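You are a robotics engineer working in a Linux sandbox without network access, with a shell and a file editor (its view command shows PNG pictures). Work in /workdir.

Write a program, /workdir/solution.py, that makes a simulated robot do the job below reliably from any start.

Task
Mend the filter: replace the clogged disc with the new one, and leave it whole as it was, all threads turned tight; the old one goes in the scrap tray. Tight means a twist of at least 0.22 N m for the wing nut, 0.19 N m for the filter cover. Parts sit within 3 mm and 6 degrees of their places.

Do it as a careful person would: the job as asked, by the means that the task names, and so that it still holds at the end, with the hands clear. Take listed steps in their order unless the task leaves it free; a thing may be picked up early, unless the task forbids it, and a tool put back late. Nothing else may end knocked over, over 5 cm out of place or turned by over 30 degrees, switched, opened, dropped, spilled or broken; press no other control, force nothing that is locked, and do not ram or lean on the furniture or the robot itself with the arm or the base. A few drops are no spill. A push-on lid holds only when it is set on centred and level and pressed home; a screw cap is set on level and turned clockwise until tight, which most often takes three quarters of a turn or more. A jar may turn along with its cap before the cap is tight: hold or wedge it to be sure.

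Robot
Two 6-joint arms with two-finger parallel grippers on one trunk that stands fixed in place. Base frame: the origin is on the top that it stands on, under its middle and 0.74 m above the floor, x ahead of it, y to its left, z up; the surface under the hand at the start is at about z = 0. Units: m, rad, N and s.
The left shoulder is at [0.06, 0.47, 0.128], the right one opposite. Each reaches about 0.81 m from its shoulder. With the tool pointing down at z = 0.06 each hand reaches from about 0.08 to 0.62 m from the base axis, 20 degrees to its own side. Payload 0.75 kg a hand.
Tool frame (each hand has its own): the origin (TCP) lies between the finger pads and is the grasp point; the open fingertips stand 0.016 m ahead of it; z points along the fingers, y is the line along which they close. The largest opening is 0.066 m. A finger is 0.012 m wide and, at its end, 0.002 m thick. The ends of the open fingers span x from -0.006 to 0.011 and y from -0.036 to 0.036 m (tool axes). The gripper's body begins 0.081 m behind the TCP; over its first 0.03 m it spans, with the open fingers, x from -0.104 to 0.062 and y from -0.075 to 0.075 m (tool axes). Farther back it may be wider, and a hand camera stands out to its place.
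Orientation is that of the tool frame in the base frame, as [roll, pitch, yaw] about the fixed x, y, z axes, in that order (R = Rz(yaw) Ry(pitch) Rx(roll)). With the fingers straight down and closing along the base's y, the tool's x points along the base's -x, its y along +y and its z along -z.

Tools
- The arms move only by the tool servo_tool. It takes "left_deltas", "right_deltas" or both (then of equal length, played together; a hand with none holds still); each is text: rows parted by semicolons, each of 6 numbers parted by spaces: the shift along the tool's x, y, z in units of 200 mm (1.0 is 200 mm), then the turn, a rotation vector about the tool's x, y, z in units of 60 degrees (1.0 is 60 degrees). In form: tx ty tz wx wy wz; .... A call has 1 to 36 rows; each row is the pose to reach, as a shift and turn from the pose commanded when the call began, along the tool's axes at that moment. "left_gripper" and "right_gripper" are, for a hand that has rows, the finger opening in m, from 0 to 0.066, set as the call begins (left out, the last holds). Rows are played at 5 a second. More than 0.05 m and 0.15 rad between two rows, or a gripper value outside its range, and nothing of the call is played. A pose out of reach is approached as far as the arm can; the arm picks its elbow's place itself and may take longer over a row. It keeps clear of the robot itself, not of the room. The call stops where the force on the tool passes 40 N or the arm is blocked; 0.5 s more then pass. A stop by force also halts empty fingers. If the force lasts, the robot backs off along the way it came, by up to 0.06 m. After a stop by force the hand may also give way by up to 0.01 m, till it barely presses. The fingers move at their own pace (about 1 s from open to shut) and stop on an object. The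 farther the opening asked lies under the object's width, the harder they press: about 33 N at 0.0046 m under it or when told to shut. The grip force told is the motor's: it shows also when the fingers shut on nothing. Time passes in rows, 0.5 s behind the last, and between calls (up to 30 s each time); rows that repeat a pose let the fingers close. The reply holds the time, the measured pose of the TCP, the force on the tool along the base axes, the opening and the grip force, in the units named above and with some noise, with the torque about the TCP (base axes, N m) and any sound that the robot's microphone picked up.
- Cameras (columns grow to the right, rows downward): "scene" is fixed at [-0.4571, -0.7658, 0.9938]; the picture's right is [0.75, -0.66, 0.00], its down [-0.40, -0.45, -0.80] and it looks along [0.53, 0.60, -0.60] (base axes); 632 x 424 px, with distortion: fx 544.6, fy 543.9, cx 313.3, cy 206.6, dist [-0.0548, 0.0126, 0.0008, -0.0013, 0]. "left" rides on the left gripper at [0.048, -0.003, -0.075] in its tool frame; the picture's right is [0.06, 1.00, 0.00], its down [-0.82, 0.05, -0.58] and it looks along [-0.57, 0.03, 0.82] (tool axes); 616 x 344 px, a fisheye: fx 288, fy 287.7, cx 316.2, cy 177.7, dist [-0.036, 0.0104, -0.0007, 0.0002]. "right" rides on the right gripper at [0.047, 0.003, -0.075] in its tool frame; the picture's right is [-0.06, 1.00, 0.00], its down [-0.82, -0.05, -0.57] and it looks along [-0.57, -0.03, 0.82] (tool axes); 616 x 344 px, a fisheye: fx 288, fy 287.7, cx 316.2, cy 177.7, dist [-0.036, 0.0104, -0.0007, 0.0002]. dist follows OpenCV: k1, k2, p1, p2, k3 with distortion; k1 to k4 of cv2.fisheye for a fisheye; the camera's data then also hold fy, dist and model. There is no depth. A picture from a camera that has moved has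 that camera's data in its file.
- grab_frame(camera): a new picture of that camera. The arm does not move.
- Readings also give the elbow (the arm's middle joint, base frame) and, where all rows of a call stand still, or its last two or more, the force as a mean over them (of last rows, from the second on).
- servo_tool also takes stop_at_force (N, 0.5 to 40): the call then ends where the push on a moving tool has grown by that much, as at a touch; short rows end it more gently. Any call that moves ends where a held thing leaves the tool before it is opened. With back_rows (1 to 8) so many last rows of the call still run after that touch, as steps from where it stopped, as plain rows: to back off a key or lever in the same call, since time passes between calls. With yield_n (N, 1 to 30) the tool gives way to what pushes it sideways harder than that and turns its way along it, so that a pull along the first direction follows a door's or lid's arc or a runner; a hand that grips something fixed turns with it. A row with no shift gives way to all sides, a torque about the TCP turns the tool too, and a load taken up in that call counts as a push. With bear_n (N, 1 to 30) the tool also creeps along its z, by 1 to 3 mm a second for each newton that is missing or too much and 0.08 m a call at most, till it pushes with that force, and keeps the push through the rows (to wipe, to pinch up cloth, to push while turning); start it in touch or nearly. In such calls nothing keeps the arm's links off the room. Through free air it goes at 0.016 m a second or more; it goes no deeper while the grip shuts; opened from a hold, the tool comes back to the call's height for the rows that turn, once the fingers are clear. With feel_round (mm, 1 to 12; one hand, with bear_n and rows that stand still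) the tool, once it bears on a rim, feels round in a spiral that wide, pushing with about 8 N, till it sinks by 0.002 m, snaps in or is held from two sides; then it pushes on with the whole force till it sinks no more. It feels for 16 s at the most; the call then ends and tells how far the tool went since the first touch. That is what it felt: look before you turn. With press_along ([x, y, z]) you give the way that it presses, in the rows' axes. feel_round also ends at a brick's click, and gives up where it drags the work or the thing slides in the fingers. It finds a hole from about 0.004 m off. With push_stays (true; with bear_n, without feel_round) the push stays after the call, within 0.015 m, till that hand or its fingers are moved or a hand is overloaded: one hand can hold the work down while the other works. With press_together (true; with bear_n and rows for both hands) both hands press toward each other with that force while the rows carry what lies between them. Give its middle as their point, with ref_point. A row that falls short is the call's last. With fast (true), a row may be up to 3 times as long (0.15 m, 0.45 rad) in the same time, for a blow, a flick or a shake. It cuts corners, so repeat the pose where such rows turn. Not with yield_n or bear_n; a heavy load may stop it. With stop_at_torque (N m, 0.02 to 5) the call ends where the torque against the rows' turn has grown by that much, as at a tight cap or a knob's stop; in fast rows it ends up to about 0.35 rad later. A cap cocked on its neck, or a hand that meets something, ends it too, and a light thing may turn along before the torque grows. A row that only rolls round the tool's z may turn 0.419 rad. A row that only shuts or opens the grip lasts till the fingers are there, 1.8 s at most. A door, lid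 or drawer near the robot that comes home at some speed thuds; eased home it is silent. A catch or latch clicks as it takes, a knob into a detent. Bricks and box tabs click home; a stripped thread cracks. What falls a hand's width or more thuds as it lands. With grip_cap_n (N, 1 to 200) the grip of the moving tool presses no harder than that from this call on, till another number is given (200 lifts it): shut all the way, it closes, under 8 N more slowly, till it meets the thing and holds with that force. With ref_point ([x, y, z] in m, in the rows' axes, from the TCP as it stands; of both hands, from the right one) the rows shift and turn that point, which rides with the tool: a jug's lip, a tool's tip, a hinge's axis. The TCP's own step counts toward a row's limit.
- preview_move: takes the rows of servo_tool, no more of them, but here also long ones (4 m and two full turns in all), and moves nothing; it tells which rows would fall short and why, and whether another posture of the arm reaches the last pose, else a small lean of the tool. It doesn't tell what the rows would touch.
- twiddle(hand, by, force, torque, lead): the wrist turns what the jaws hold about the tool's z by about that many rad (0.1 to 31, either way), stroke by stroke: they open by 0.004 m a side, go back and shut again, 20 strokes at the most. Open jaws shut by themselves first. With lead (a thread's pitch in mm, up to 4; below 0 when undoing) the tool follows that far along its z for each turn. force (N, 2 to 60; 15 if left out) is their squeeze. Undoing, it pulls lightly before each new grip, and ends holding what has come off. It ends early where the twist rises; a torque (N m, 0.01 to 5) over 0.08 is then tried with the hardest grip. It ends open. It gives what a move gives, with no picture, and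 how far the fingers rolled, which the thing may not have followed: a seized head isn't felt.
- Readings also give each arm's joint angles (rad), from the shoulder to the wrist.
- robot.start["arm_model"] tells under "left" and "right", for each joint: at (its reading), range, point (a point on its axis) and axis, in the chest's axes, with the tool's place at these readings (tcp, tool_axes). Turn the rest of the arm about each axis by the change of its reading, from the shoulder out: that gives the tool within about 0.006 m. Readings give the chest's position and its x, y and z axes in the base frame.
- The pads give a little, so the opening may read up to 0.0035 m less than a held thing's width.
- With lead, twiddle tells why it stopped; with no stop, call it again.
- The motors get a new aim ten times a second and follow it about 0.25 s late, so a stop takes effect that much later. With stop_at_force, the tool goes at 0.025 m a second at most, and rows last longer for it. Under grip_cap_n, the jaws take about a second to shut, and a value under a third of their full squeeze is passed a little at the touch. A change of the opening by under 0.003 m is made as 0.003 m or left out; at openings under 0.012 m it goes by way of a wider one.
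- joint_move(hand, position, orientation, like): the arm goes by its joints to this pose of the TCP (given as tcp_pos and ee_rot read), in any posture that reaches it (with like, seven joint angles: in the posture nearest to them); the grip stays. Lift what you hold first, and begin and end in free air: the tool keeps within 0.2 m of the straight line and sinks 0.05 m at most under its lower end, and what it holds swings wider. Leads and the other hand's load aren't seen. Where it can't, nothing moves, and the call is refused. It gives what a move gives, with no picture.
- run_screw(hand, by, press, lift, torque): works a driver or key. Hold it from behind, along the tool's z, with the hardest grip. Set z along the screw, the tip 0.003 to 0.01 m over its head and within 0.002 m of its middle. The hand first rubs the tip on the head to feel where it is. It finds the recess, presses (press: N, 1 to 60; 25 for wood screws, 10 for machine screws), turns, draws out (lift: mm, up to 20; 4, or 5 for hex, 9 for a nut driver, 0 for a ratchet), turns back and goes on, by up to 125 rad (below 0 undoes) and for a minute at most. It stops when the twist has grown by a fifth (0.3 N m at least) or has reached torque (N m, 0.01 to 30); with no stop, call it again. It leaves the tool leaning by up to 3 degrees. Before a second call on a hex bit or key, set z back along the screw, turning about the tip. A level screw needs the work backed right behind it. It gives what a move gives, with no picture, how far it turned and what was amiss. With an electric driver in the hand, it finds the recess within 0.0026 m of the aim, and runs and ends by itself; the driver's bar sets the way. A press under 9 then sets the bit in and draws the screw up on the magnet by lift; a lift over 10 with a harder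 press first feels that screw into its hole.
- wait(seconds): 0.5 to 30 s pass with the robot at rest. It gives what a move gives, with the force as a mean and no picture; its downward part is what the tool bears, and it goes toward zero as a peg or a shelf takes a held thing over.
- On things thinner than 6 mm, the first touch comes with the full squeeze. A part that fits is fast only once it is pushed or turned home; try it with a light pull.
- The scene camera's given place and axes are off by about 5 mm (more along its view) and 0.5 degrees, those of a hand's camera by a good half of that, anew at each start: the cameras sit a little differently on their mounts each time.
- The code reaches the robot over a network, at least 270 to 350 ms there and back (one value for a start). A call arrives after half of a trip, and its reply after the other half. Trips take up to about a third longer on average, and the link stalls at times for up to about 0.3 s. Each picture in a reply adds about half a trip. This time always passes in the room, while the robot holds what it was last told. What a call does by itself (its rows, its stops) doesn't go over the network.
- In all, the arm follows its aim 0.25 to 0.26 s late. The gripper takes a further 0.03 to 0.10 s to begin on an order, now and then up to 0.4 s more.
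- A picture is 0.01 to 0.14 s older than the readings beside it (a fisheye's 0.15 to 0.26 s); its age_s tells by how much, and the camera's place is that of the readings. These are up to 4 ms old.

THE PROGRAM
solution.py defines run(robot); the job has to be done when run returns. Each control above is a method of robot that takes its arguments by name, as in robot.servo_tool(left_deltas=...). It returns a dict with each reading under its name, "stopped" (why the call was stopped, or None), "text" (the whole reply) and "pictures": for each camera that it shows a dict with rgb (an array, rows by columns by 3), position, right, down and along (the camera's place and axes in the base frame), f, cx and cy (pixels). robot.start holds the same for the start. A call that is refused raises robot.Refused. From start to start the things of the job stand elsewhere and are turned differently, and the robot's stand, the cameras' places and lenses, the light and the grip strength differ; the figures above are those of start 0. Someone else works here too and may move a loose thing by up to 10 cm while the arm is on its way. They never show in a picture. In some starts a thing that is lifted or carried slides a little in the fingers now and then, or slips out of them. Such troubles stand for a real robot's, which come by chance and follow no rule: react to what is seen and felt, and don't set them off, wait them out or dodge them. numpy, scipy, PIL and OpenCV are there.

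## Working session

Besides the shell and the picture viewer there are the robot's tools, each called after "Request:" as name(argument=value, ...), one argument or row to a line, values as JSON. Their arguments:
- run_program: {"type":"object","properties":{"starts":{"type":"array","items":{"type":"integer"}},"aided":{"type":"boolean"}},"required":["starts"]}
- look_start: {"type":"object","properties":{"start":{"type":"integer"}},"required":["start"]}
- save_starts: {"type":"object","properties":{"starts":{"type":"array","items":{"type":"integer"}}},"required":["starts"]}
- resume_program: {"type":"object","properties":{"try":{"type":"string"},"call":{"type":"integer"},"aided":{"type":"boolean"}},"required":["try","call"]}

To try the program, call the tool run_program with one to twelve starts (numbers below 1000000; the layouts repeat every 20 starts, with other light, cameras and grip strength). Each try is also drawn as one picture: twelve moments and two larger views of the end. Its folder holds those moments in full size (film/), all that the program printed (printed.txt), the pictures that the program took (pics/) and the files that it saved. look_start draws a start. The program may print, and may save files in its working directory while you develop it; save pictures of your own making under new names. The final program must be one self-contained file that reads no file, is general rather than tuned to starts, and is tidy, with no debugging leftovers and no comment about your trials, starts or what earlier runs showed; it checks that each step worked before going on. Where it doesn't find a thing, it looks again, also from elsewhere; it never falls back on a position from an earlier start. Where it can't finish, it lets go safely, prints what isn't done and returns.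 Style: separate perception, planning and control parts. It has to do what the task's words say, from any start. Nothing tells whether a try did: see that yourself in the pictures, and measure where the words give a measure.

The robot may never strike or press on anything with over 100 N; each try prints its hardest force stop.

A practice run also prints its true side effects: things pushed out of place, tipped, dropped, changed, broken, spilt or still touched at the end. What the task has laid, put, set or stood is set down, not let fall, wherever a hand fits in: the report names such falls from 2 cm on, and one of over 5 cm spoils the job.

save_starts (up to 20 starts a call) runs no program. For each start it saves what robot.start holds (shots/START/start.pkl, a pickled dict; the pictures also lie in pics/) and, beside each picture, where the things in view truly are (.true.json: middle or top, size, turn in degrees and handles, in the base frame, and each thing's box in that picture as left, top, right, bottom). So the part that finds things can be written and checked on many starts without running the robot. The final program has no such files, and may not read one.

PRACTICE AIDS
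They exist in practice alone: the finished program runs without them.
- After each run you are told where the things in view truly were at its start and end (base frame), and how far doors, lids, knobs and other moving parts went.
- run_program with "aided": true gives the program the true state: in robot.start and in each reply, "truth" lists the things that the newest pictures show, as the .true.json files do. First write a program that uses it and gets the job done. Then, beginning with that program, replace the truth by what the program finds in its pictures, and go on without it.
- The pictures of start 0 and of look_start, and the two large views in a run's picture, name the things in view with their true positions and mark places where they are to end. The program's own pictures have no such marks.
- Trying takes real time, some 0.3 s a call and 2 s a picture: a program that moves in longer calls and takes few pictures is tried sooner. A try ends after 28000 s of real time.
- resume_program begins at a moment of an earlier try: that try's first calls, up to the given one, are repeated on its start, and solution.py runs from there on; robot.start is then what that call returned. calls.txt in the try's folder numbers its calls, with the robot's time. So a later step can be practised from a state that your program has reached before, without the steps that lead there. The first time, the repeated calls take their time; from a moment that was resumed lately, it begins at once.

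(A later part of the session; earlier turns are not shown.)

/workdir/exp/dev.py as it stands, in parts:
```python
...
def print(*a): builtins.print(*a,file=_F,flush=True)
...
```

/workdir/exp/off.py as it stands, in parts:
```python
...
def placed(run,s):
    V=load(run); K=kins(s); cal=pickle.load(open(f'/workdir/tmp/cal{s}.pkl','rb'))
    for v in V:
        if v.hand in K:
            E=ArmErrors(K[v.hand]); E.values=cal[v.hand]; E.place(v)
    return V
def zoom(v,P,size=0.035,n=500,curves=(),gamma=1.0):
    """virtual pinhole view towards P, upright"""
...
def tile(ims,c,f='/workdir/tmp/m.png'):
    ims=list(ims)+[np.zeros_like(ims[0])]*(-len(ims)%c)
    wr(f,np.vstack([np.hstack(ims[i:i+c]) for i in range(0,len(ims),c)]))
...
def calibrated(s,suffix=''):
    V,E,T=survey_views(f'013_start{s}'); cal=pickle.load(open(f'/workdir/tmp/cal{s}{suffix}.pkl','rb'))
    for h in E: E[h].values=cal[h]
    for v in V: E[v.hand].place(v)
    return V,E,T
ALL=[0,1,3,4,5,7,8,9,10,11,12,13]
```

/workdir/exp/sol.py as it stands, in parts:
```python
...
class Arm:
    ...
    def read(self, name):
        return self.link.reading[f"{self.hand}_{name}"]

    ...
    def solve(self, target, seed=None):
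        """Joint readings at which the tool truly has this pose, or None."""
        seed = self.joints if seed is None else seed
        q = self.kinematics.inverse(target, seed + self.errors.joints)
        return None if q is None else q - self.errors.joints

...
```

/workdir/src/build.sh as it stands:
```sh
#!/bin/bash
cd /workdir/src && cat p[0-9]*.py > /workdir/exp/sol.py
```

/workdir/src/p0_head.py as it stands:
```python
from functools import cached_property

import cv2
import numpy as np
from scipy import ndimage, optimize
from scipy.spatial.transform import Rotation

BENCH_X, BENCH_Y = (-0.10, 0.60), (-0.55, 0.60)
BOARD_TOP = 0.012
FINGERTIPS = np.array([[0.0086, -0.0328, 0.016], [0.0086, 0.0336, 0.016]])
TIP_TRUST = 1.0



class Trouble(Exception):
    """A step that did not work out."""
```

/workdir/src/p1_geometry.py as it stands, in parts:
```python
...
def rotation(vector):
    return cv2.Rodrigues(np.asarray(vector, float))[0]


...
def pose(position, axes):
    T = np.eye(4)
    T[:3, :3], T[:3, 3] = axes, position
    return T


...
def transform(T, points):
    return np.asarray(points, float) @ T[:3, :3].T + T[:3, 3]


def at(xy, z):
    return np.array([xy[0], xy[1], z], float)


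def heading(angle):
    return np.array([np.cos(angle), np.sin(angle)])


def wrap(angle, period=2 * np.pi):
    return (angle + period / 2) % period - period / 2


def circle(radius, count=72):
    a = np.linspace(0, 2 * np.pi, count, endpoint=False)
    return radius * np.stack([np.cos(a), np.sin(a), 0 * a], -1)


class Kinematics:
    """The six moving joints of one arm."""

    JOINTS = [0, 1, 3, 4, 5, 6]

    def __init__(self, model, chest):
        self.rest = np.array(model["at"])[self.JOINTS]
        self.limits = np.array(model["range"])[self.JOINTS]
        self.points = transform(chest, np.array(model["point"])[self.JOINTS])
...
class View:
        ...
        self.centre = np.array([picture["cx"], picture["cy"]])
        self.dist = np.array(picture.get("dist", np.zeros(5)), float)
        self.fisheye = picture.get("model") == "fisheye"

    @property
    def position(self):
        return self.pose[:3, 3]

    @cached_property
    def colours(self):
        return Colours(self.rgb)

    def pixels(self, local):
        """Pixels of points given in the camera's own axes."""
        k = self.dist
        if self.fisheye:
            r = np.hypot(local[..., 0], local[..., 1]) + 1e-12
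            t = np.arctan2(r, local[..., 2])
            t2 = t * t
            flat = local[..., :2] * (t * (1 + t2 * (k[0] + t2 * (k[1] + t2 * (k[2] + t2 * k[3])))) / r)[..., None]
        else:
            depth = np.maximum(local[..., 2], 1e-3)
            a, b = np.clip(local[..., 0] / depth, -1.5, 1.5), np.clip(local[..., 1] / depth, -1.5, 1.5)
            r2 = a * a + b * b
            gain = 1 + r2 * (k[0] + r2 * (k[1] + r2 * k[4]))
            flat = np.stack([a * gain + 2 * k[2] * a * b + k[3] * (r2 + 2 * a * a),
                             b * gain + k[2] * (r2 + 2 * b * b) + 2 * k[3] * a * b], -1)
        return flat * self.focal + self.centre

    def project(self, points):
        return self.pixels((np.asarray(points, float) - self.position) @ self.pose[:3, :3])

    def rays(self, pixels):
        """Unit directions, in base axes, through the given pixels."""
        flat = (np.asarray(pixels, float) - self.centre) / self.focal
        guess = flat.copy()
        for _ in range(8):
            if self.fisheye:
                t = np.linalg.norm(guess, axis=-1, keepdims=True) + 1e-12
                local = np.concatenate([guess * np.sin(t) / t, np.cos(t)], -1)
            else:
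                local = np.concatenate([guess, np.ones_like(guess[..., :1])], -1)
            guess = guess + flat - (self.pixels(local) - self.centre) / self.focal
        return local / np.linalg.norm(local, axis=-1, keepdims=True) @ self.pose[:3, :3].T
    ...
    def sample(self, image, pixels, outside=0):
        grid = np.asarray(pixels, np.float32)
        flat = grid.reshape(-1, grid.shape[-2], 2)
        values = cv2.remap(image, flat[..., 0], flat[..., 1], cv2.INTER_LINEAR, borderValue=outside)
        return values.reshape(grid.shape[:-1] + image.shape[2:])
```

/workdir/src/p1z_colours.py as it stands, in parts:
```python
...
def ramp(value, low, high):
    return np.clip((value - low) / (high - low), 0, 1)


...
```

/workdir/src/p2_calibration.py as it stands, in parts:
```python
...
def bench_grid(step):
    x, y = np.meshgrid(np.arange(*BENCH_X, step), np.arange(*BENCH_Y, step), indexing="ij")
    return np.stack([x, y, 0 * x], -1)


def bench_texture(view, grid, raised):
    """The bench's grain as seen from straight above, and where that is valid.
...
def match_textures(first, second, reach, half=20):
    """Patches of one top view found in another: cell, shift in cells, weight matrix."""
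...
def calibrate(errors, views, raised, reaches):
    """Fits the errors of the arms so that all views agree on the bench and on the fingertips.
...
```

View /workdir/tmp/m.png

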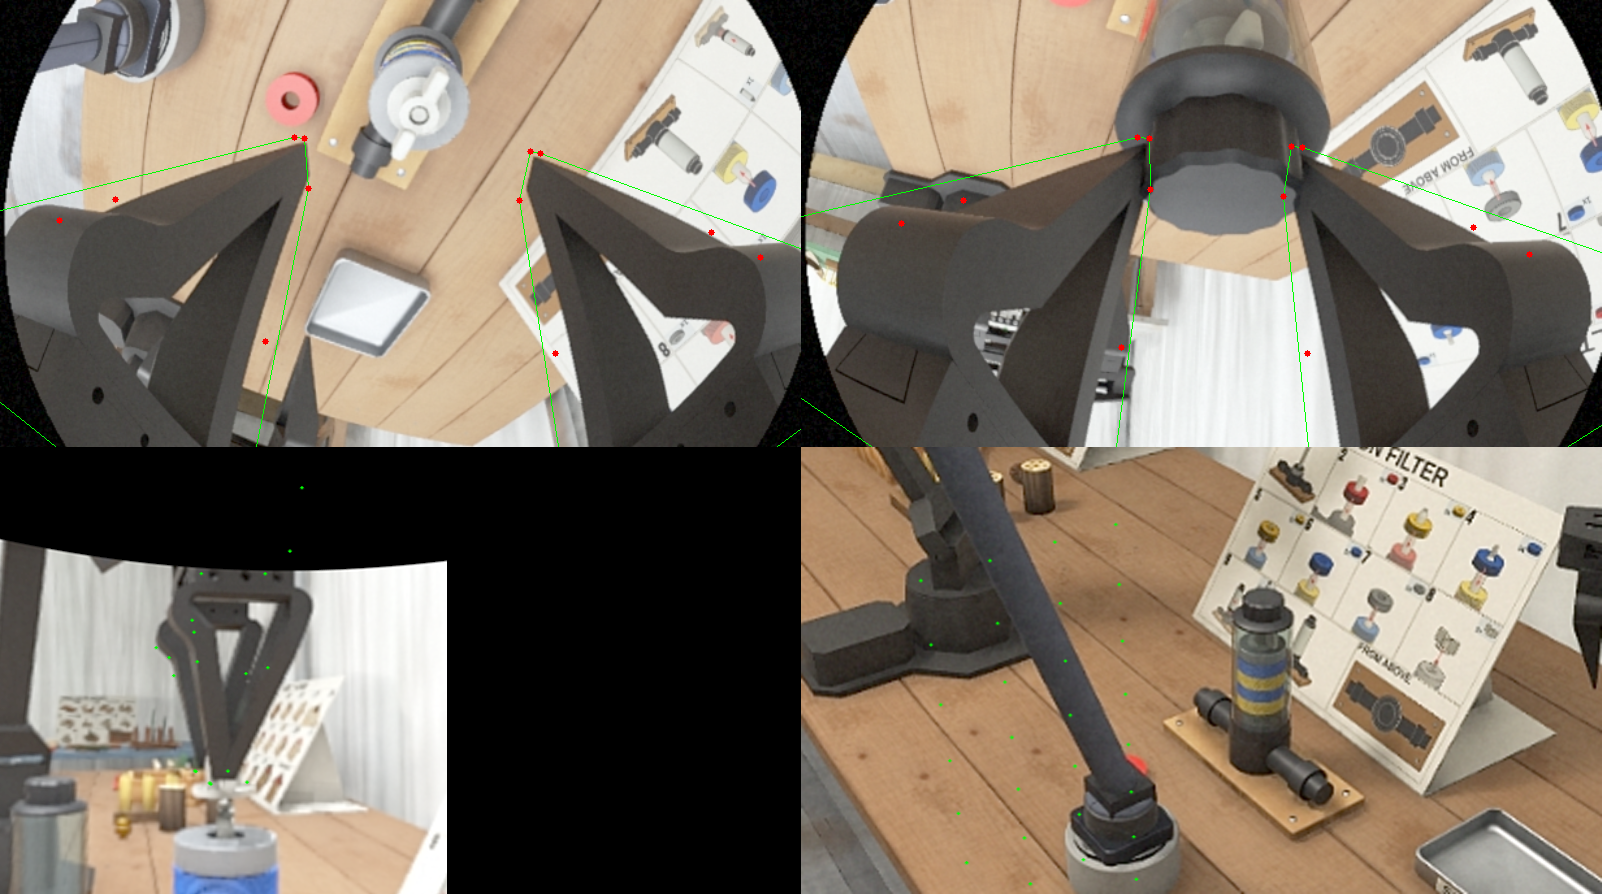

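```bash
cd /workdir; python3 - <<'E'
s=open('src/p1z_colours.py').read()
s=s.rstrip()+'''

    @cached_property
    def red(self):
        return ramp(self.warm - self.gold, 0.15, 0.6)

    @cached_property
    def yellow(self):
        return ramp(self.gold, 0.65, 1.15)

    @cached_property
    def blue(self):
        return ramp(-self.warm - self.gold, 0.3, 0.9)

    @cached_property
    def plain(self):
        return ramp(self.warm + self.gold, 0.5, 0.2) * (1 - self.blue)

    @cached_property
    def pale(self):
        return self.plain * ramp(self.light, -1.2, -0.7)

    @cached_property
    def dark(self):
        return np.maximum(self.plain * ramp(self.light, 0.1, -0.3), ramp(self.light, -0.9, -1.4))


'''
open('src/p1z_colours.py','w').write(s)
s=open('src/p1_geometry.py').read()
s=s.replace('''    def pixels(self, local):''','''    @cached_property
    def clear(self):
        """The pixels of a hand camera that show the room rather than the fingers or the lens's rim."""
        mask = np.zeros(self.rgb.shape[:2], np.uint8)
        cv2.circle(mask, tuple(np.round(self.centre).astype(int)), int(1.03 * self.focal[0]), 1, -1)
        for side in (-1, 1):
            outline = self.project(transform(self.tool, (FINGER_SHADOW + [0, self.width / 2, 0]) * [1, side, 1]))
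            cv2.fillConvexPoly(mask, cv2.convexHull(np.round(outline).astype(np.int32)), 0)
        mask[[0, 1, -2, -1]] = 0
        return mask.astype(np.float32)

    def pixels(self, local):''')
s=s.replace('''class Kinematics:''','''def cylinder(radius, low, high):
    return np.vstack([circle(radius) + [0, 0, low], circle(radius) + [0, 0, high]])


def box(length, width, low, high):
    return np.array([[x * length / 2, y * width / 2, z] for x in (-1, 1) for y in (-1, 1) for z in (low, high)])


def upright(position, yaw=0.0):
    return pose(position, rotation([0, 0, yaw]))


def yaw_of(T):
    return np.arctan2(T[1, 0], T[0, 0])


def lean_of(T):
    return np.arccos(np.clip(T[2, 2], -1, 1))


class Kinematics:''')
open('src/p1_geometry.py','w').write(s)
s=open('src/p0_head.py').read()
s=s.replace("TIP_TRUST = 1.0","""TIP_TRUST = 1.0
FINGER_SHADOW = np.array([[0.0095, -0.0005, 0.017], [-0.005, -0.0005, 0.017], [0.0095, 0.003, 0.017], [0.018, 0.024, -0.03],
                          [0.024, 0.075, -0.05], [0.0, 0.09, -0.07], [-0.025, 0.001, -0.08]])""")
open('src/p0_head.py','w').write(s)
E
cat > src/p3_shapes.py <<'E'
# ----------------------------------------------------------------------------
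# Perception: finding shapes in pictures
# ----------------------------------------------------------------------------

class TopView:
    """One level above the bench as seen from straight above, pieced together from pictures."""

    STEP = 0.002

    def __init__(self, views, level):
        self.views = views
        self.grid = bench_grid(self.STEP) + [0, 0, level]
        self.pixels = [view.project(self.grid).astype(np.float32) for view in views]
        self.weights = []
        for view, pixels in zip(views, self.pixels):
            steep = (view.position[2] - level) / np.linalg.norm(self.grid - view.position, axis=-1)
            self.weights.append((view.sample(view.clear, pixels) * (steep > 0.3) * steep ** 4).astype(np.float32))
        self.total = sum(self.weights)
        self.seen = (self.total > 1e-3).astype(np.float32)

    def share(self, colour):
        """For every cell, how much it looks like the named colour."""
        votes = sum(weight * view.sample(getattr(view.colours, colour).astype(np.float32), pixels)
                    for view, pixels, weight in zip(self.views, self.pixels, self.weights))
        return votes / (self.total + 1e-6)

    def match(self, inside, around, shape, reach, angles=(0.0,)):
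        """For every cell, how well a shape fits there, and at which angle.

        `shape(x, y)` gives two masks: where `inside` should hold, and where `around` should."""
        span = np.arange(-round(reach / self.STEP), round(reach / self.STEP) + 1) * self.STEP
        x, y = np.meshgrid(span, span, indexing="ij")
        scores = []
        for angle in angles:
            c, s = heading(angle)
            score = 1.0
            for image, mask in zip((inside, around), shape(c * x + s * y, c * y - s * x)):
                kernel = (mask / mask.sum()).astype(np.float32)
                hits, seen = (cv2.filter2D(a.astype(np.float32), -1, kernel, borderType=cv2.BORDER_CONSTANT)
                              for a in (image * self.seen, self.seen))
                score = score * np.maximum(hits, 0) / np.maximum(seen, 0.7)
            scores.append(score)
        return np.max(scores, 0), np.asarray(angles)[np.argmax(scores, 0)]

    def peaks(self, score, least, spacing=0.03):
        """The cells at which a score has its peaks, the best first."""
        top = score >= ndimage.maximum_filter(score, int(2 * spacing / self.STEP) + 1)
        found = []
        for cell in sorted(map(tuple, np.argwhere(top & (score > least))), key=lambda cell: -score[cell]):
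            if all(np.linalg.norm(self.grid[cell] - self.grid[other]) > spacing for other in found):
                found.append(cell)
        return found


def silhouette(solids, eye, spacing=0.0015):
    """Points on the outline of a group of convex solids, seen from `eye`, and the outline's direction there."""
    ahead = np.mean([solid.mean(0) for solid in solids], 0) - eye
    axes = np.linalg.svd(ahead[None])[2]
    axes *= np.sign(axes[0] @ ahead)
    axes[2] = np.cross(axes[0], axes[1])

    def flat(points):
        local = (points - eye) @ axes.T
        return local[:, 1:] / local[:, :1]

    hulls = [spatial.ConvexHull(flat(solid)) for solid in solids]
    points, directions = [], []
    for solid, hull in zip(solids, hulls):
        corners = solid[np.r_[hull.vertices, hull.vertices[0]]]
        steps = np.diff(corners, axis=0)
        lengths = np.linalg.norm(steps, axis=1)
        ends = np.cumsum(lengths)
        marks = np.arange(spacing / 2, ends[-1], spacing)
        edge = np.searchsorted(ends, marks)
        along = steps[edge] / lengths[edge, None]
        found = corners[edge + 1] - along * (ends[edge] - marks)[:, None]
        free = np.ones(len(found), bool)
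        for other in hulls:
            if other is not hull:
                free &= (flat(found) @ other.equations[:, :2].T + other.equations[:, 2]).max(1) > 1e-3
        points.append(found[free])
        directions.append(along[free])
    return np.vstack(points), np.vstack(directions)


def edge_offsets(view, image, pixels, normals, reach):
    """How far along each normal the image steps down, and by how much (0 where it can't be seen)."""
    marks = np.arange(-reach - 3, reach + 3.1, 0.5)
    lines = pixels[:, None] + marks[:, None] * normals[:, None]
    kernel = np.array([[1, 1, 1, 1, 0.7, 0, -0.7, -1, -1, -1, -1]], np.float32) / 4.7
    steps = cv2.filter2D(view.sample(image, lines), -1, kernel)
    clear = cv2.erode(view.sample(view.clear, lines), np.ones((1, 7), np.uint8)) > 0.99
    steps, clear, marks = (steps * clear)[:, 5:-5], clear[:, 5:-5], marks[5:-5]
    best = 1 + np.argmax((steps * (1 - 0.3 * np.abs(marks) / reach))[:, 1:-1], 1)
    before, peak, after = (steps[np.arange(len(best)), best + k] for k in (-1, 0, 1))
    fine = np.clip((after - before) / np.maximum(2 * (2 * peak - before - after), 1e-6), -1, 1)
    return marks[best] + 0.5 * fine, peak, clear[:, len(marks) // 2]


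class Fit:
    """The pose at which a shape's outline agrees best with the edges of its colour in some pictures.

    `freedom` tells how far the guess may be off: three shifts and three turns, along the base's axes
    or along `axes`. `quality` is the share of the visible outline that found its edge."""

    def __init__(self, views, shape, colour, guess, freedom, axes=np.eye(3), reach=0.006):
        moves = np.kron(np.eye(2), axes) * np.asarray(freedom, float)
        middle = np.mean([solid.mean(0) for solid in shape.solids], 0)
        values = np.zeros(6)

        def pose_of(values):
            change = moves @ values
            turned = rotation(change[3:]) @ guess[:3, :3]
            return pose(transform(guess, middle) + change[:3] - turned @ middle, turned)

        for narrow in (1, 1, 0.6, 0.6, 0.35, 0.35, 0.2, 0.2, 0.2):
            self.pose = pose_of(values)
            rows, misses, weights, hits, visible, total = [], [], [], 0, 0, 0
            for view in views:
                points, directions = shape.edges(transform(np.linalg.inv(self.pose), view.position))
                pixels = view.project(transform(self.pose, points))
                along = view.project(transform(self.pose, points + 1e-4 * directions)) - pixels
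                normals = along[:, ::-1] * [1, -1] / (np.linalg.norm(along, axis=1, keepdims=True) + 1e-9)
                scale = view.focal[0] / np.linalg.norm(transform(self.pose, middle) - view.position)
                window = max(2, round(reach * narrow * scale))
                offset, step, clear = edge_offsets(view, getattr(view.colours, colour), pixels, normals, window)
                moved = [view.project(transform(pose_of(values + 1e-3 * unit), points)) for unit in np.eye(6)]
                rows.append(np.stack([((m - pixels) * normals).sum(1) / 1e-3 for m in moved], 1))
                misses.append(offset)
                weights.append(ramp(step, 0.15, 0.5) / (1 + (offset / (0.4 * window)) ** 2))
                hits += (clear & (step > 0.25) & (np.abs(offset) < 1 + 0.0004 * scale)).sum()
                visible, total = visible + clear.sum(), total + len(points)
            A, miss, weight = np.vstack(rows), np.concatenate(misses), 0.3 * np.concatenate(weights)
            values += np.linalg.solve(A.T * weight @ A + np.eye(6), A.T @ (weight * miss) - values)
        self.pose = pose_of(values)
        self.quality = hits / max(visible, 0.5 * total / len(views))


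E
cat > src/p2z_things.py <<'E'
# ----------------------------------------------------------------------------
# The things of the job
# ----------------------------------------------------------------------------

class Shape:
    """A part's form: convex solids about its axis, measured from its foot, and a dark bore in its top."""

    def __init__(self, solids, bore=None):
        self.solids, self.bore = solids, bore
        points = np.vstack(solids)
        self.height, self.radius = points[:, 2].max(), np.hypot(points[:, 0], points[:, 1]).max()

    def edges(self, eye):
        points, directions = silhouette(self.solids, eye)
        if self.bore and eye[2] > self.bore[1] + 0.02:
            rim = circle(self.bore[0], 24)
            return (np.vstack([points, rim + [0, 0, self.bore[1]]]),
                    np.vstack([directions, np.cross([0, 0, 1], rim) / self.bore[0]]))
        return points, directions


DISC = Shape([cylinder(0.023, 0, 0.014)])
RING = Shape([cylinder(0.023, 0, 0.012)])
NUT = Shape([cylinder(0.014, 0, 0.003), cylinder(0.008, 0, 0.018), box(0.042, 0.006, 0.004, 0.02)], bore=(0.0044, 0.018))
COVER = Shape([cylinder(0.03, 0.126, 0.132), cylinder(0.0185, 0.13, 0.148)])


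E
sed -i 's/from scipy import ndimage, optimize/from scipy import ndimage, spatial/' src/p0_head.py; src/build.sh
cd exp; cat > t.py <<'E'
from off import *
ims=[]
def filter_shape(x,y):
    r=np.hypot(x,y); return ((np.abs(x)<0.1)&(np.abs(y)<0.012))|(r<0.028),(np.abs(x)<0.13)&(np.abs(y)<0.065)&((np.abs(y)>0.032)|(np.abs(x)>0.122))&(r>0.05)
def tray_shape(x,y):
    d=np.maximum(np.abs(x)-0.07,np.abs(y)-0.055); return (d<-0.003)&(d>-0.02),(d>0.004)&(d<0.016)
def disc_shape(x,y):
    r=np.hypot(x,y); return (r>0.011)&(r<0.021),(r>0.028)&(r<0.036)
for s in ALL:
    V,E,T=calibrated(s); t=time.time(); top=TopView(V,0.02); wood=top.share('wood'); out=[]
    for name,ins,sh,reach,ang in(('filter cover',top.share('dark'),filter_shape,0.15,np.radians(np.arange(0,180,5))),('scrap tray',top.share('plain'),tray_shape,0.115,np.radians(np.arange(0,180,5))),('disc',top.share('red'),disc_shape,0.04,(0.,))):
        sc,an=top.match(ins,wood,sh,reach,ang); P=top.peaks(sc,0.05,0.06); c=P[0]
        out+=[(top.grid[c][:2]-T[name]['centre'][:2])*1000,int(wrap(np.degrees(an[c])-T[name]['yaw'],180)),np.array([sc[p] for p in P[:2]])]
        if name=='filter cover': f=top.grid[c]
    near=[v for v in V if np.linalg.norm(v.position[:2]-f[:2])<0.16]
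    F=Fit(near,COVER,'dark',upright(at(f,0.05)),[0.005,0.005,0.005,0,0,0],reach=0.008)
    print(s,*out,len(near),(F.pose[:3,3]-at(T['filter cover']['centre'],0.05))*1000,round(F.quality,2),round(time.time()-t,1))
E
python3 t.py
```

```text
0 [-4.  0.] 0 [0.59 0.56] [-6. -4.] -2 [0.95 0.6 ] [-2.  1.] 30 [0.85] 8 [-4.28 -2.54 -6.15] 0.36 10.8
1 [2. 0.] 0 [0.67 0.56] [2. 0.] 0 [0.99 0.53] [4. 4.] 4 [0.91] 11 [ 2.39 -0.53 -7.15] 0.31 9.7
3 [2. 0.] 0 [0.61 0.56] [-2. -4.] 0 [0.97 0.63] [-2.  0.] 63 [0.94] 8 [ 1.3  -0.28 -6.96] 0.4 9.7
4 [ -46. -460.] 55 [0.54 0.54] [0. 0.] 0 [1.   0.51] [-2.  2.] 81 [0.89] 1 [ -46. -460.   -0.] 0.0 6.4
5 [ 4. -2.] 0 [0.66 0.57] [ 0. -6.] 1 [0.96 0.53] [ 1. -4.] 67 [0.73] 11 [ 3.07 -1.98 -7.38] 0.41 6.8
7 [0. 0.] 0 [0.64 0.57] [2. 2.] 0 [0.99 0.57] [5. 1.] -65 [0.93] 10 [-1.03  0.57 -7.14] 0.38 7.1
8 [8. 2.] 0 [0.62 0.57] [10.  0.] 0 [0.99 0.57] [12.  5.] -29 [0.96] 10 [ 7.2   2.28 -4.41] 0.41 5.4
9 [4. 4.] 0 [0.68 0.55] [6. 2.] 0 [0.98 0.55] [0. 3.] 32 [0.81] 10 [ 1.88  2.77 -7.53] 0.47 5.5
10 [0. 0.] 0 [0.66 0.55] [0. 0.] 0 [0.99 0.57] [0. 0.] 64 [0.88] 10 [-2.34 -1.07 -8.38] 0.3 7.5
11 [ 6. -2.] 0 [0.65 0.56] [ 4. -6.] 0 [0.99 0.55] [ 7. -2.] -49 [0.81] 10 [ 6.05 -2.25 -8.61] 0.41 6.3
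12 [0. 2.] 0 [0.64 0.56] [ 0. -2.] 0 [0.99 0.6 ] [ 0. -1.] 80 [0.8] 10 [-0.74  2.54 -3.16] 0.4 5.4
13 [ 0. -2.] 0 [0.65 0.56] [-4. -4.] 0 [0.98 0.55] [0. 2.] 8 [0.93] 9 [-0.7  -3.87 -9.02] 0.32 5.5
```

```bash
cd /workdir/exp; cat > t.py <<'E'
from off import *
V=placed('008',15); f=[0.24,0.05]; W=placed('006',15); U=placed('012',15)
print([(v.hand[0],v.i) for v in U])
def prof(v,c,pts):
    d=np.array(c[:2])-v.position[:2]; d/=np.linalg.norm(d); r=np.array([d[1],-d[0]])
    return np.array([at(np.array(c[:2])+s*a*r,c[2]+z) for a,z in pts for s in(-1,1)])
pts=[(0.03,0),(0.03,0.012),(0.03,0.126),(0.03,0.132),(0.0185,0.132),(0.0185,0.148)]
v=W[3]; c=[0.24,0.05,0.05]
a=zoom(v,at(f,0.18),0.04,520,[prof(v,c,pts)],0.6); b=zoom(v,at(f,0.06),0.045,520,[prof(v,c,pts)],0.6)
v=V[12]; d=zoom(v,at(f,0.06),0.045,520,[prof(v,[.24,.05,0],[(0.023,0.066),(0.023,0.08),(0.03,0.05),(0.026,0.05),(0.026,0.06)])],0.6)
v=W[1]; e=zoom(v,at(f,0.18),0.04,520,[circle(0.03,36)+at(f,0.182),circle(0.0185,24)+at(f,0.198),circle(0.03,36)+at(f,0.176)],0.6)
v=V[7]; g=zoom(v,at(f,0.19),0.04,520,[circle(0.03,36)+at(f,0.191),circle(0.0185,24)+at(f,0.207),circle(0.03,36)+at(f,0.185)],0.6)
v=V[12]; h=zoom(v,at(f,0.2),0.045,520,[prof(v,[.238,.05,.19],pts)],0.6)
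tile([a,b,d,e,g,h],3)
E
python3 t.py
cat > t2.py <<'E'
from off import *
V,E,T=calibrated(8); f=T['filter cover']['centre']
g=bench_grid(0.001); X=[bench_texture(v,g,lambda P:np.zeros(P.shape[:-1],bool)) for v in V]
M=[m[1] for i in range(11,22) for j in range(11) for m in match_textures(X[i],X[j],25)]; M=np.array(M); print(len(M),np.median(M,0),(np.abs(M).max(1)<2).mean())
print(V[0].read['chest position'],V[0].read['chest axes'])
for k in range(3):
    r=calibrate(E,V,lambda P:np.zeros(P.shape[:-1],bool),(25,) if k<2 else (8,3)); print(r,*[np.degrees(E[h].values[:6]) for h in E])
E
python3 t2.py
```

```text
[('l', 6), ('l', 10), ('l', 19), ('r', 21), ('r', 30), ('r', 33)]
1406 [-0.05  0.23] 0.8677098150782361
[-0.0, -0.0001, 0.1281] [[1.0, 0.0, 0.0], [0.0, 1.0, 0.0], [0.0, 0.0, 1.0]]
0.0006561185955098215 [ 0.91  0.36 -0.19 -3.62 -1.81 -4.24] [-0.01 -0.   -0.11  0.82 -2.78  0.67]
0.0006560628671721092 [ 0.91  0.36 -0.19 -3.63 -1.81 -4.24] [-0.01 -0.   -0.11  0.81 -2.78  0.67]
0.0005764103956382423 [ 0.92  0.37 -0.22 -3.63 -1.8  -4.26] [-0.02 -0.   -0.11  0.82 -2.78  0.69]
```

View /workdir/tmp/m.png

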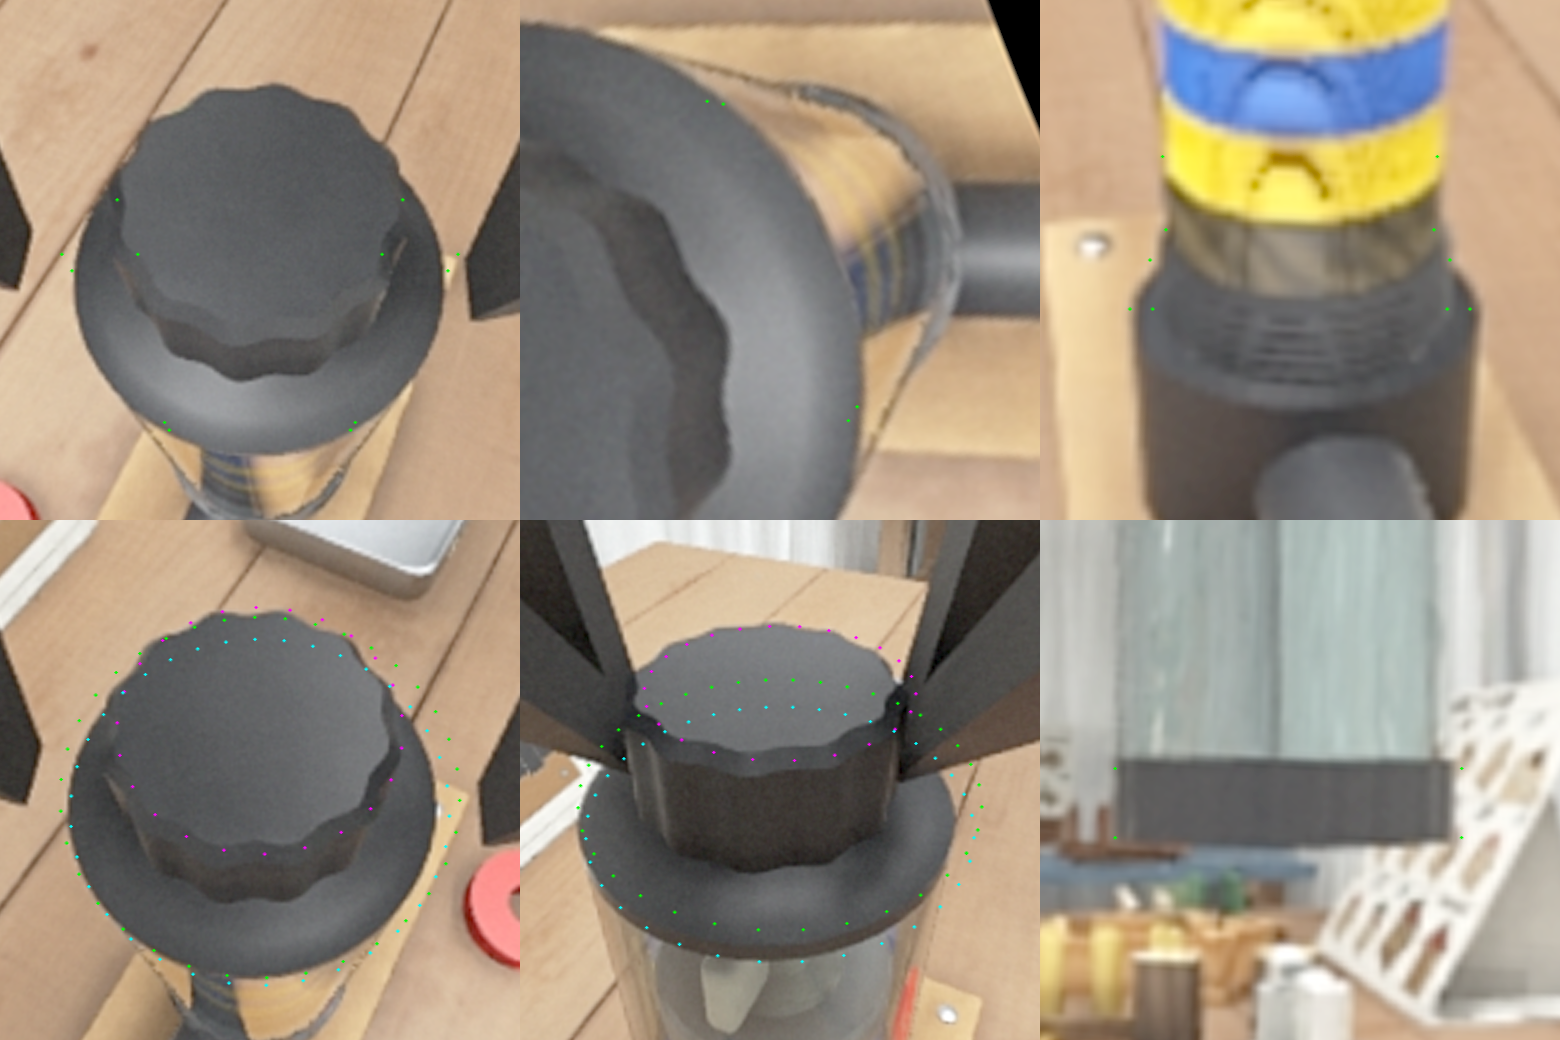

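```bash
cd /workdir; ls; ls src exp runs | head -120; wc -l src/*.py; cat src/build.sh
```

```text
exp
pics
runs
shots
solution.py
src
start0
tmp
exp:
__pycache__
ba.py
cam.py
dev.py
dev2.py
e1.py
fitm.py
kin.py
lag.py
lag2.py
mont.py
off.py
sol.py
t.py
t2.py
t_cal.py
tips.py

runs:
002_start0
003_start2
004_start15
004_start2
004_start6
005_start2
006_start15
007_start15
008_start15
009_start15
010_start15
011_start15
012_start15
013_start0
013_start1
013_start10
013_start11
013_start12
013_start13
013_start3
013_start4
013_start5
013_start7
013_start8
013_start9

src:
build.sh
p0_head.py
p1_geometry.py
p1z_colours.py
p2_calibration.py
p2z_things.py
p3_shapes.py
p6_arm.py
   20 src/p0_head.py
  186 src/p1_geometry.py
   60 src/p1z_colours.py
  176 src/p2_calibration.py
   27 src/p2z_things.py
  138 src/p3_shapes.py
  217 src/p6_arm.py
  824 total
#!/bin/bash
cd /workdir/src && cat p[0-9]*.py > /workdir/exp/sol.py
```

```bash
cd /workdir; cat src/p0_head.py src/p1_geometry.py src/p1z_colours.py
```

```text
from functools import cached_property

import cv2
import numpy as np
from scipy import ndimage, spatial
from scipy.spatial.transform import Rotation

BENCH_X, BENCH_Y = (-0.10, 0.60), (-0.55, 0.60)
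BOARD_TOP = 0.012
FINGERTIPS = np.array([[0.0086, -0.0328, 0.016], [0.0086, 0.0336, 0.016]])
TIP_TRUST = 1.0
FINGER_SHADOW = np.array([[0.0095, -0.0005, 0.017], [-0.005, -0.0005, 0.017], [0.0095, 0.003, 0.017], [0.018, 0.024, -0.03],
                          [0.024, 0.075, -0.05], [0.0, 0.09, -0.07], [-0.025, 0.001, -0.08]])



class Trouble(Exception):
    """A step that did not work out."""


# ----------------------------------------------------------------------------
# Geometry: poses, arm kinematics, cameras
# ----------------------------------------------------------------------------

def rotation(vector):
    return cv2.Rodrigues(np.asarray(vector, float))[0]


def rotation_vector(matrix):
    return Rotation.from_matrix(matrix).as_rotvec()


def pose(position, axes):
    T = np.eye(4)
    T[:3, :3], T[:3, 3] = axes, position
    return T


def pose_gap(target, now):
    """Shift and turn (base axes) that lead from one pose to another."""
    return np.r_[target[:3, 3] - now[:3, 3], rotation_vector(target[:3, :3] @ now[:3, :3].T)]


def transform(T, points):
    return np.asarray(points, float) @ T[:3, :3].T + T[:3, 3]


def at(xy, z):
    return np.array([xy[0], xy[1], z], float)


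def heading(angle):
    return np.array([np.cos(angle), np.sin(angle)])


def wrap(angle, period=2 * np.pi):
    return (angle + period / 2) % period - period / 2


def circle(radius, count=72):
    a = np.linspace(0, 2 * np.pi, count, endpoint=False)
    return radius * np.stack([np.cos(a), np.sin(a), 0 * a], -1)


def cylinder(radius, low, high):
    return np.vstack([circle(radius) + [0, 0, low], circle(radius) + [0, 0, high]])


def box(length, width, low, high):
    return np.array([[x * length / 2, y * width / 2, z] for x in (-1, 1) for y in (-1, 1) for z in (low, high)])


def upright(position, yaw=0.0):
    return pose(position, rotation([0, 0, yaw]))


def yaw_of(T):
    return np.arctan2(T[1, 0], T[0, 0])


def lean_of(T):
    return np.arccos(np.clip(T[2, 2], -1, 1))


class Kinematics:
    """The six moving joints of one arm."""

    JOINTS = [0, 1, 3, 4, 5, 6]

    def __init__(self, model, chest):
        self.rest = np.array(model["at"])[self.JOINTS]
        self.limits = np.array(model["range"])[self.JOINTS]
        self.points = transform(chest, np.array(model["point"])[self.JOINTS])
        axes = np.array(model["axis"])[self.JOINTS] @ chest[:3, :3].T
        self.axes = axes / np.linalg.norm(axes, axis=1, keepdims=True)
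        tool_axes = Rotation.from_matrix(np.array(model["tool_axes"]).T).as_matrix()
        self.tool = chest @ pose(model["tcp"], tool_axes)
        self.shoulder = self.points[1]

    def chain(self, q):
        """Tool pose, and a point and the direction of every joint axis."""
        T, points, axes = np.eye(4), [], []
        for point, axis, turn in zip(self.points, self.axes, q - self.rest):
            points.append(T[:3, :3] @ point + T[:3, 3])
            axes.append(T[:3, :3] @ axis)
            R = rotation(axis * turn)
            T = T @ pose(point - R @ point, R)
        return T @ self.tool, np.array(points), np.array(axes)

    def forward(self, q):
        return self.chain(q)[0]

    def jacobian(self, q, point=None):
        T, points, axes = self.chain(q)
        point = T[:3, 3] if point is None else point
        return T, np.vstack([np.cross(axes, point - points).T, axes.T])

    def inverse(self, target, seed):
        q = np.array(seed, float)
        for _ in range(60):
            T, J = self.jacobian(q)
            gap = pose_gap(target, T)
            if np.abs(gap).max() < 1e-5:
                return q
            step = np.linalg.solve(J.T @ J + 1e-6 * np.eye(6), J.T @ gap)
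            q += step * min(1.0, 0.3 / np.abs(step).max())
        return None


class View:
    """One picture with its lens and the pose of its camera."""

    def __init__(self, picture):
        self.rgb = picture["rgb"]
        axes = np.array([picture["right"], picture["down"], picture["along"]]).T
        self.read_pose = pose(picture["position"], Rotation.from_matrix(axes).as_matrix())
        self.pose = self.read_pose
        self.focal = np.array([picture["f"], picture.get("fy", picture["f"])])
        self.centre = np.array([picture["cx"], picture["cy"]])
        self.dist = np.array(picture.get("dist", np.zeros(5)), float)
        self.fisheye = picture.get("model") == "fisheye"

    @property
    def position(self):
        return self.pose[:3, 3]

    @cached_property
    def colours(self):
        return Colours(self.rgb)

    @cached_property
    def clear(self):
        """The pixels of a hand camera that show the room rather than the fingers or the lens's rim."""
        mask = np.zeros(self.rgb.shape[:2], np.uint8)
        cv2.circle(mask, tuple(np.round(self.centre).astype(int)), int(1.03 * self.focal[0]), 1, -1)
        for side in (-1, 1):
            outline = self.project(transform(self.tool, (FINGER_SHADOW + [0, self.width / 2, 0]) * [1, side, 1]))
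            cv2.fillConvexPoly(mask, cv2.convexHull(np.round(outline).astype(np.int32)), 0)
        mask[[0, 1, -2, -1]] = 0
        return mask.astype(np.float32)

    def pixels(self, local):
        """Pixels of points given in the camera's own axes."""
        k = self.dist
        if self.fisheye:
            r = np.hypot(local[..., 0], local[..., 1]) + 1e-12
            t = np.arctan2(r, local[..., 2])
            t2 = t * t
            flat = local[..., :2] * (t * (1 + t2 * (k[0] + t2 * (k[1] + t2 * (k[2] + t2 * k[3])))) / r)[..., None]
        else:
            depth = np.maximum(local[..., 2], 1e-3)
            a, b = np.clip(local[..., 0] / depth, -1.5, 1.5), np.clip(local[..., 1] / depth, -1.5, 1.5)
            r2 = a * a + b * b
            gain = 1 + r2 * (k[0] + r2 * (k[1] + r2 * k[4]))
            flat = np.stack([a * gain + 2 * k[2] * a * b + k[3] * (r2 + 2 * a * a),
                             b * gain + k[2] * (r2 + 2 * b * b) + 2 * k[3] * a * b], -1)
        return flat * self.focal + self.centre

    def project(self, points):
        return self.pixels((np.asarray(points, float) - self.position) @ self.pose[:3, :3])

    def rays(self, pixels):
        """Unit directions, in base axes, through the given pixels."""
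        flat = (np.asarray(pixels, float) - self.centre) / self.focal
        guess = flat.copy()
        for _ in range(8):
            if self.fisheye:
                t = np.linalg.norm(guess, axis=-1, keepdims=True) + 1e-12
                local = np.concatenate([guess * np.sin(t) / t, np.cos(t)], -1)
            else:
                local = np.concatenate([guess, np.ones_like(guess[..., :1])], -1)
            guess = guess + flat - (self.pixels(local) - self.centre) / self.focal
        return local / np.linalg.norm(local, axis=-1, keepdims=True) @ self.pose[:3, :3].T

    def on_level(self, pixels, z):
        """Where the rays through the pixels meet the level z."""
        rays = self.rays(pixels)
        return self.position + rays * (z - self.position[2]) / np.minimum(rays[..., 2:], -1e-3)

    def sample(self, image, pixels, outside=0):
        grid = np.asarray(pixels, np.float32)
        flat = grid.reshape(-1, grid.shape[-2], 2)
        values = cv2.remap(image, flat[..., 0], flat[..., 1], cv2.INTER_LINEAR, borderValue=outside)
        return values.reshape(grid.shape[:-1] + image.shape[2:])


# ----------------------------------------------------------------------------
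# Perception: colours
# ----------------------------------------------------------------------------

def ramp(value, low, high):
    return np.clip((value - low) / (high - low), 0, 1)


class Colours:
    """The colours of one picture, judged against the wood of the bench that it shows."""

    WOOD = np.log([1.31, 1.40])

    def __init__(self, rgb):
        r, g, b = np.moveaxis(np.log(cv2.GaussianBlur(rgb.astype(np.float32), (0, 0), 0.7) + 4), -1, 0)
        warm, gold = r - g, g - b
        wood = (warm > 0.13) & (warm < 0.55) & (gold > 0.12) & (gold < 0.65) & (r > np.log(70))
        light = np.log(140)
        if wood.mean() > 0.03:
            warm = warm + 0.7 * (self.WOOD[0] - np.median(warm[wood]))
            gold = gold + 0.7 * (self.WOOD[1] - np.median(gold[wood]))
            light = np.median(g[wood])
        self.warm, self.gold, self.light = (c.astype(np.float32) for c in (warm, gold, g - light))

    @cached_property
    def wood(self):
        return ((self.warm + self.gold > 0.33) & (self.warm > 0.11) & (self.warm - self.gold < 0.3)
                & (self.gold < 0.8) & (self.light > -1.2))

    @cached_property
    def bench(self):
        """Wood, with the joints between the planks closed."""
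        mask = cv2.medianBlur(self.wood.astype(np.uint8), 3)
        return cv2.morphologyEx(mask, cv2.MORPH_CLOSE, np.ones((4, 4), np.uint8))

    @cached_property
    def red(self):
        return ramp(self.warm - self.gold, 0.15, 0.6)

    @cached_property
    def yellow(self):
        return ramp(self.gold, 0.65, 1.15)

    @cached_property
    def blue(self):
        return ramp(-self.warm - self.gold, 0.3, 0.9)

    @cached_property
    def plain(self):
        return ramp(self.warm + self.gold, 0.5, 0.2) * (1 - self.blue)

    @cached_property
    def pale(self):
        return self.plain * ramp(self.light, -1.2, -0.7)

    @cached_property
    def dark(self):
        return np.maximum(self.plain * ramp(self.light, 0.1, -0.3), ramp(self.light, -0.9, -1.4))
```

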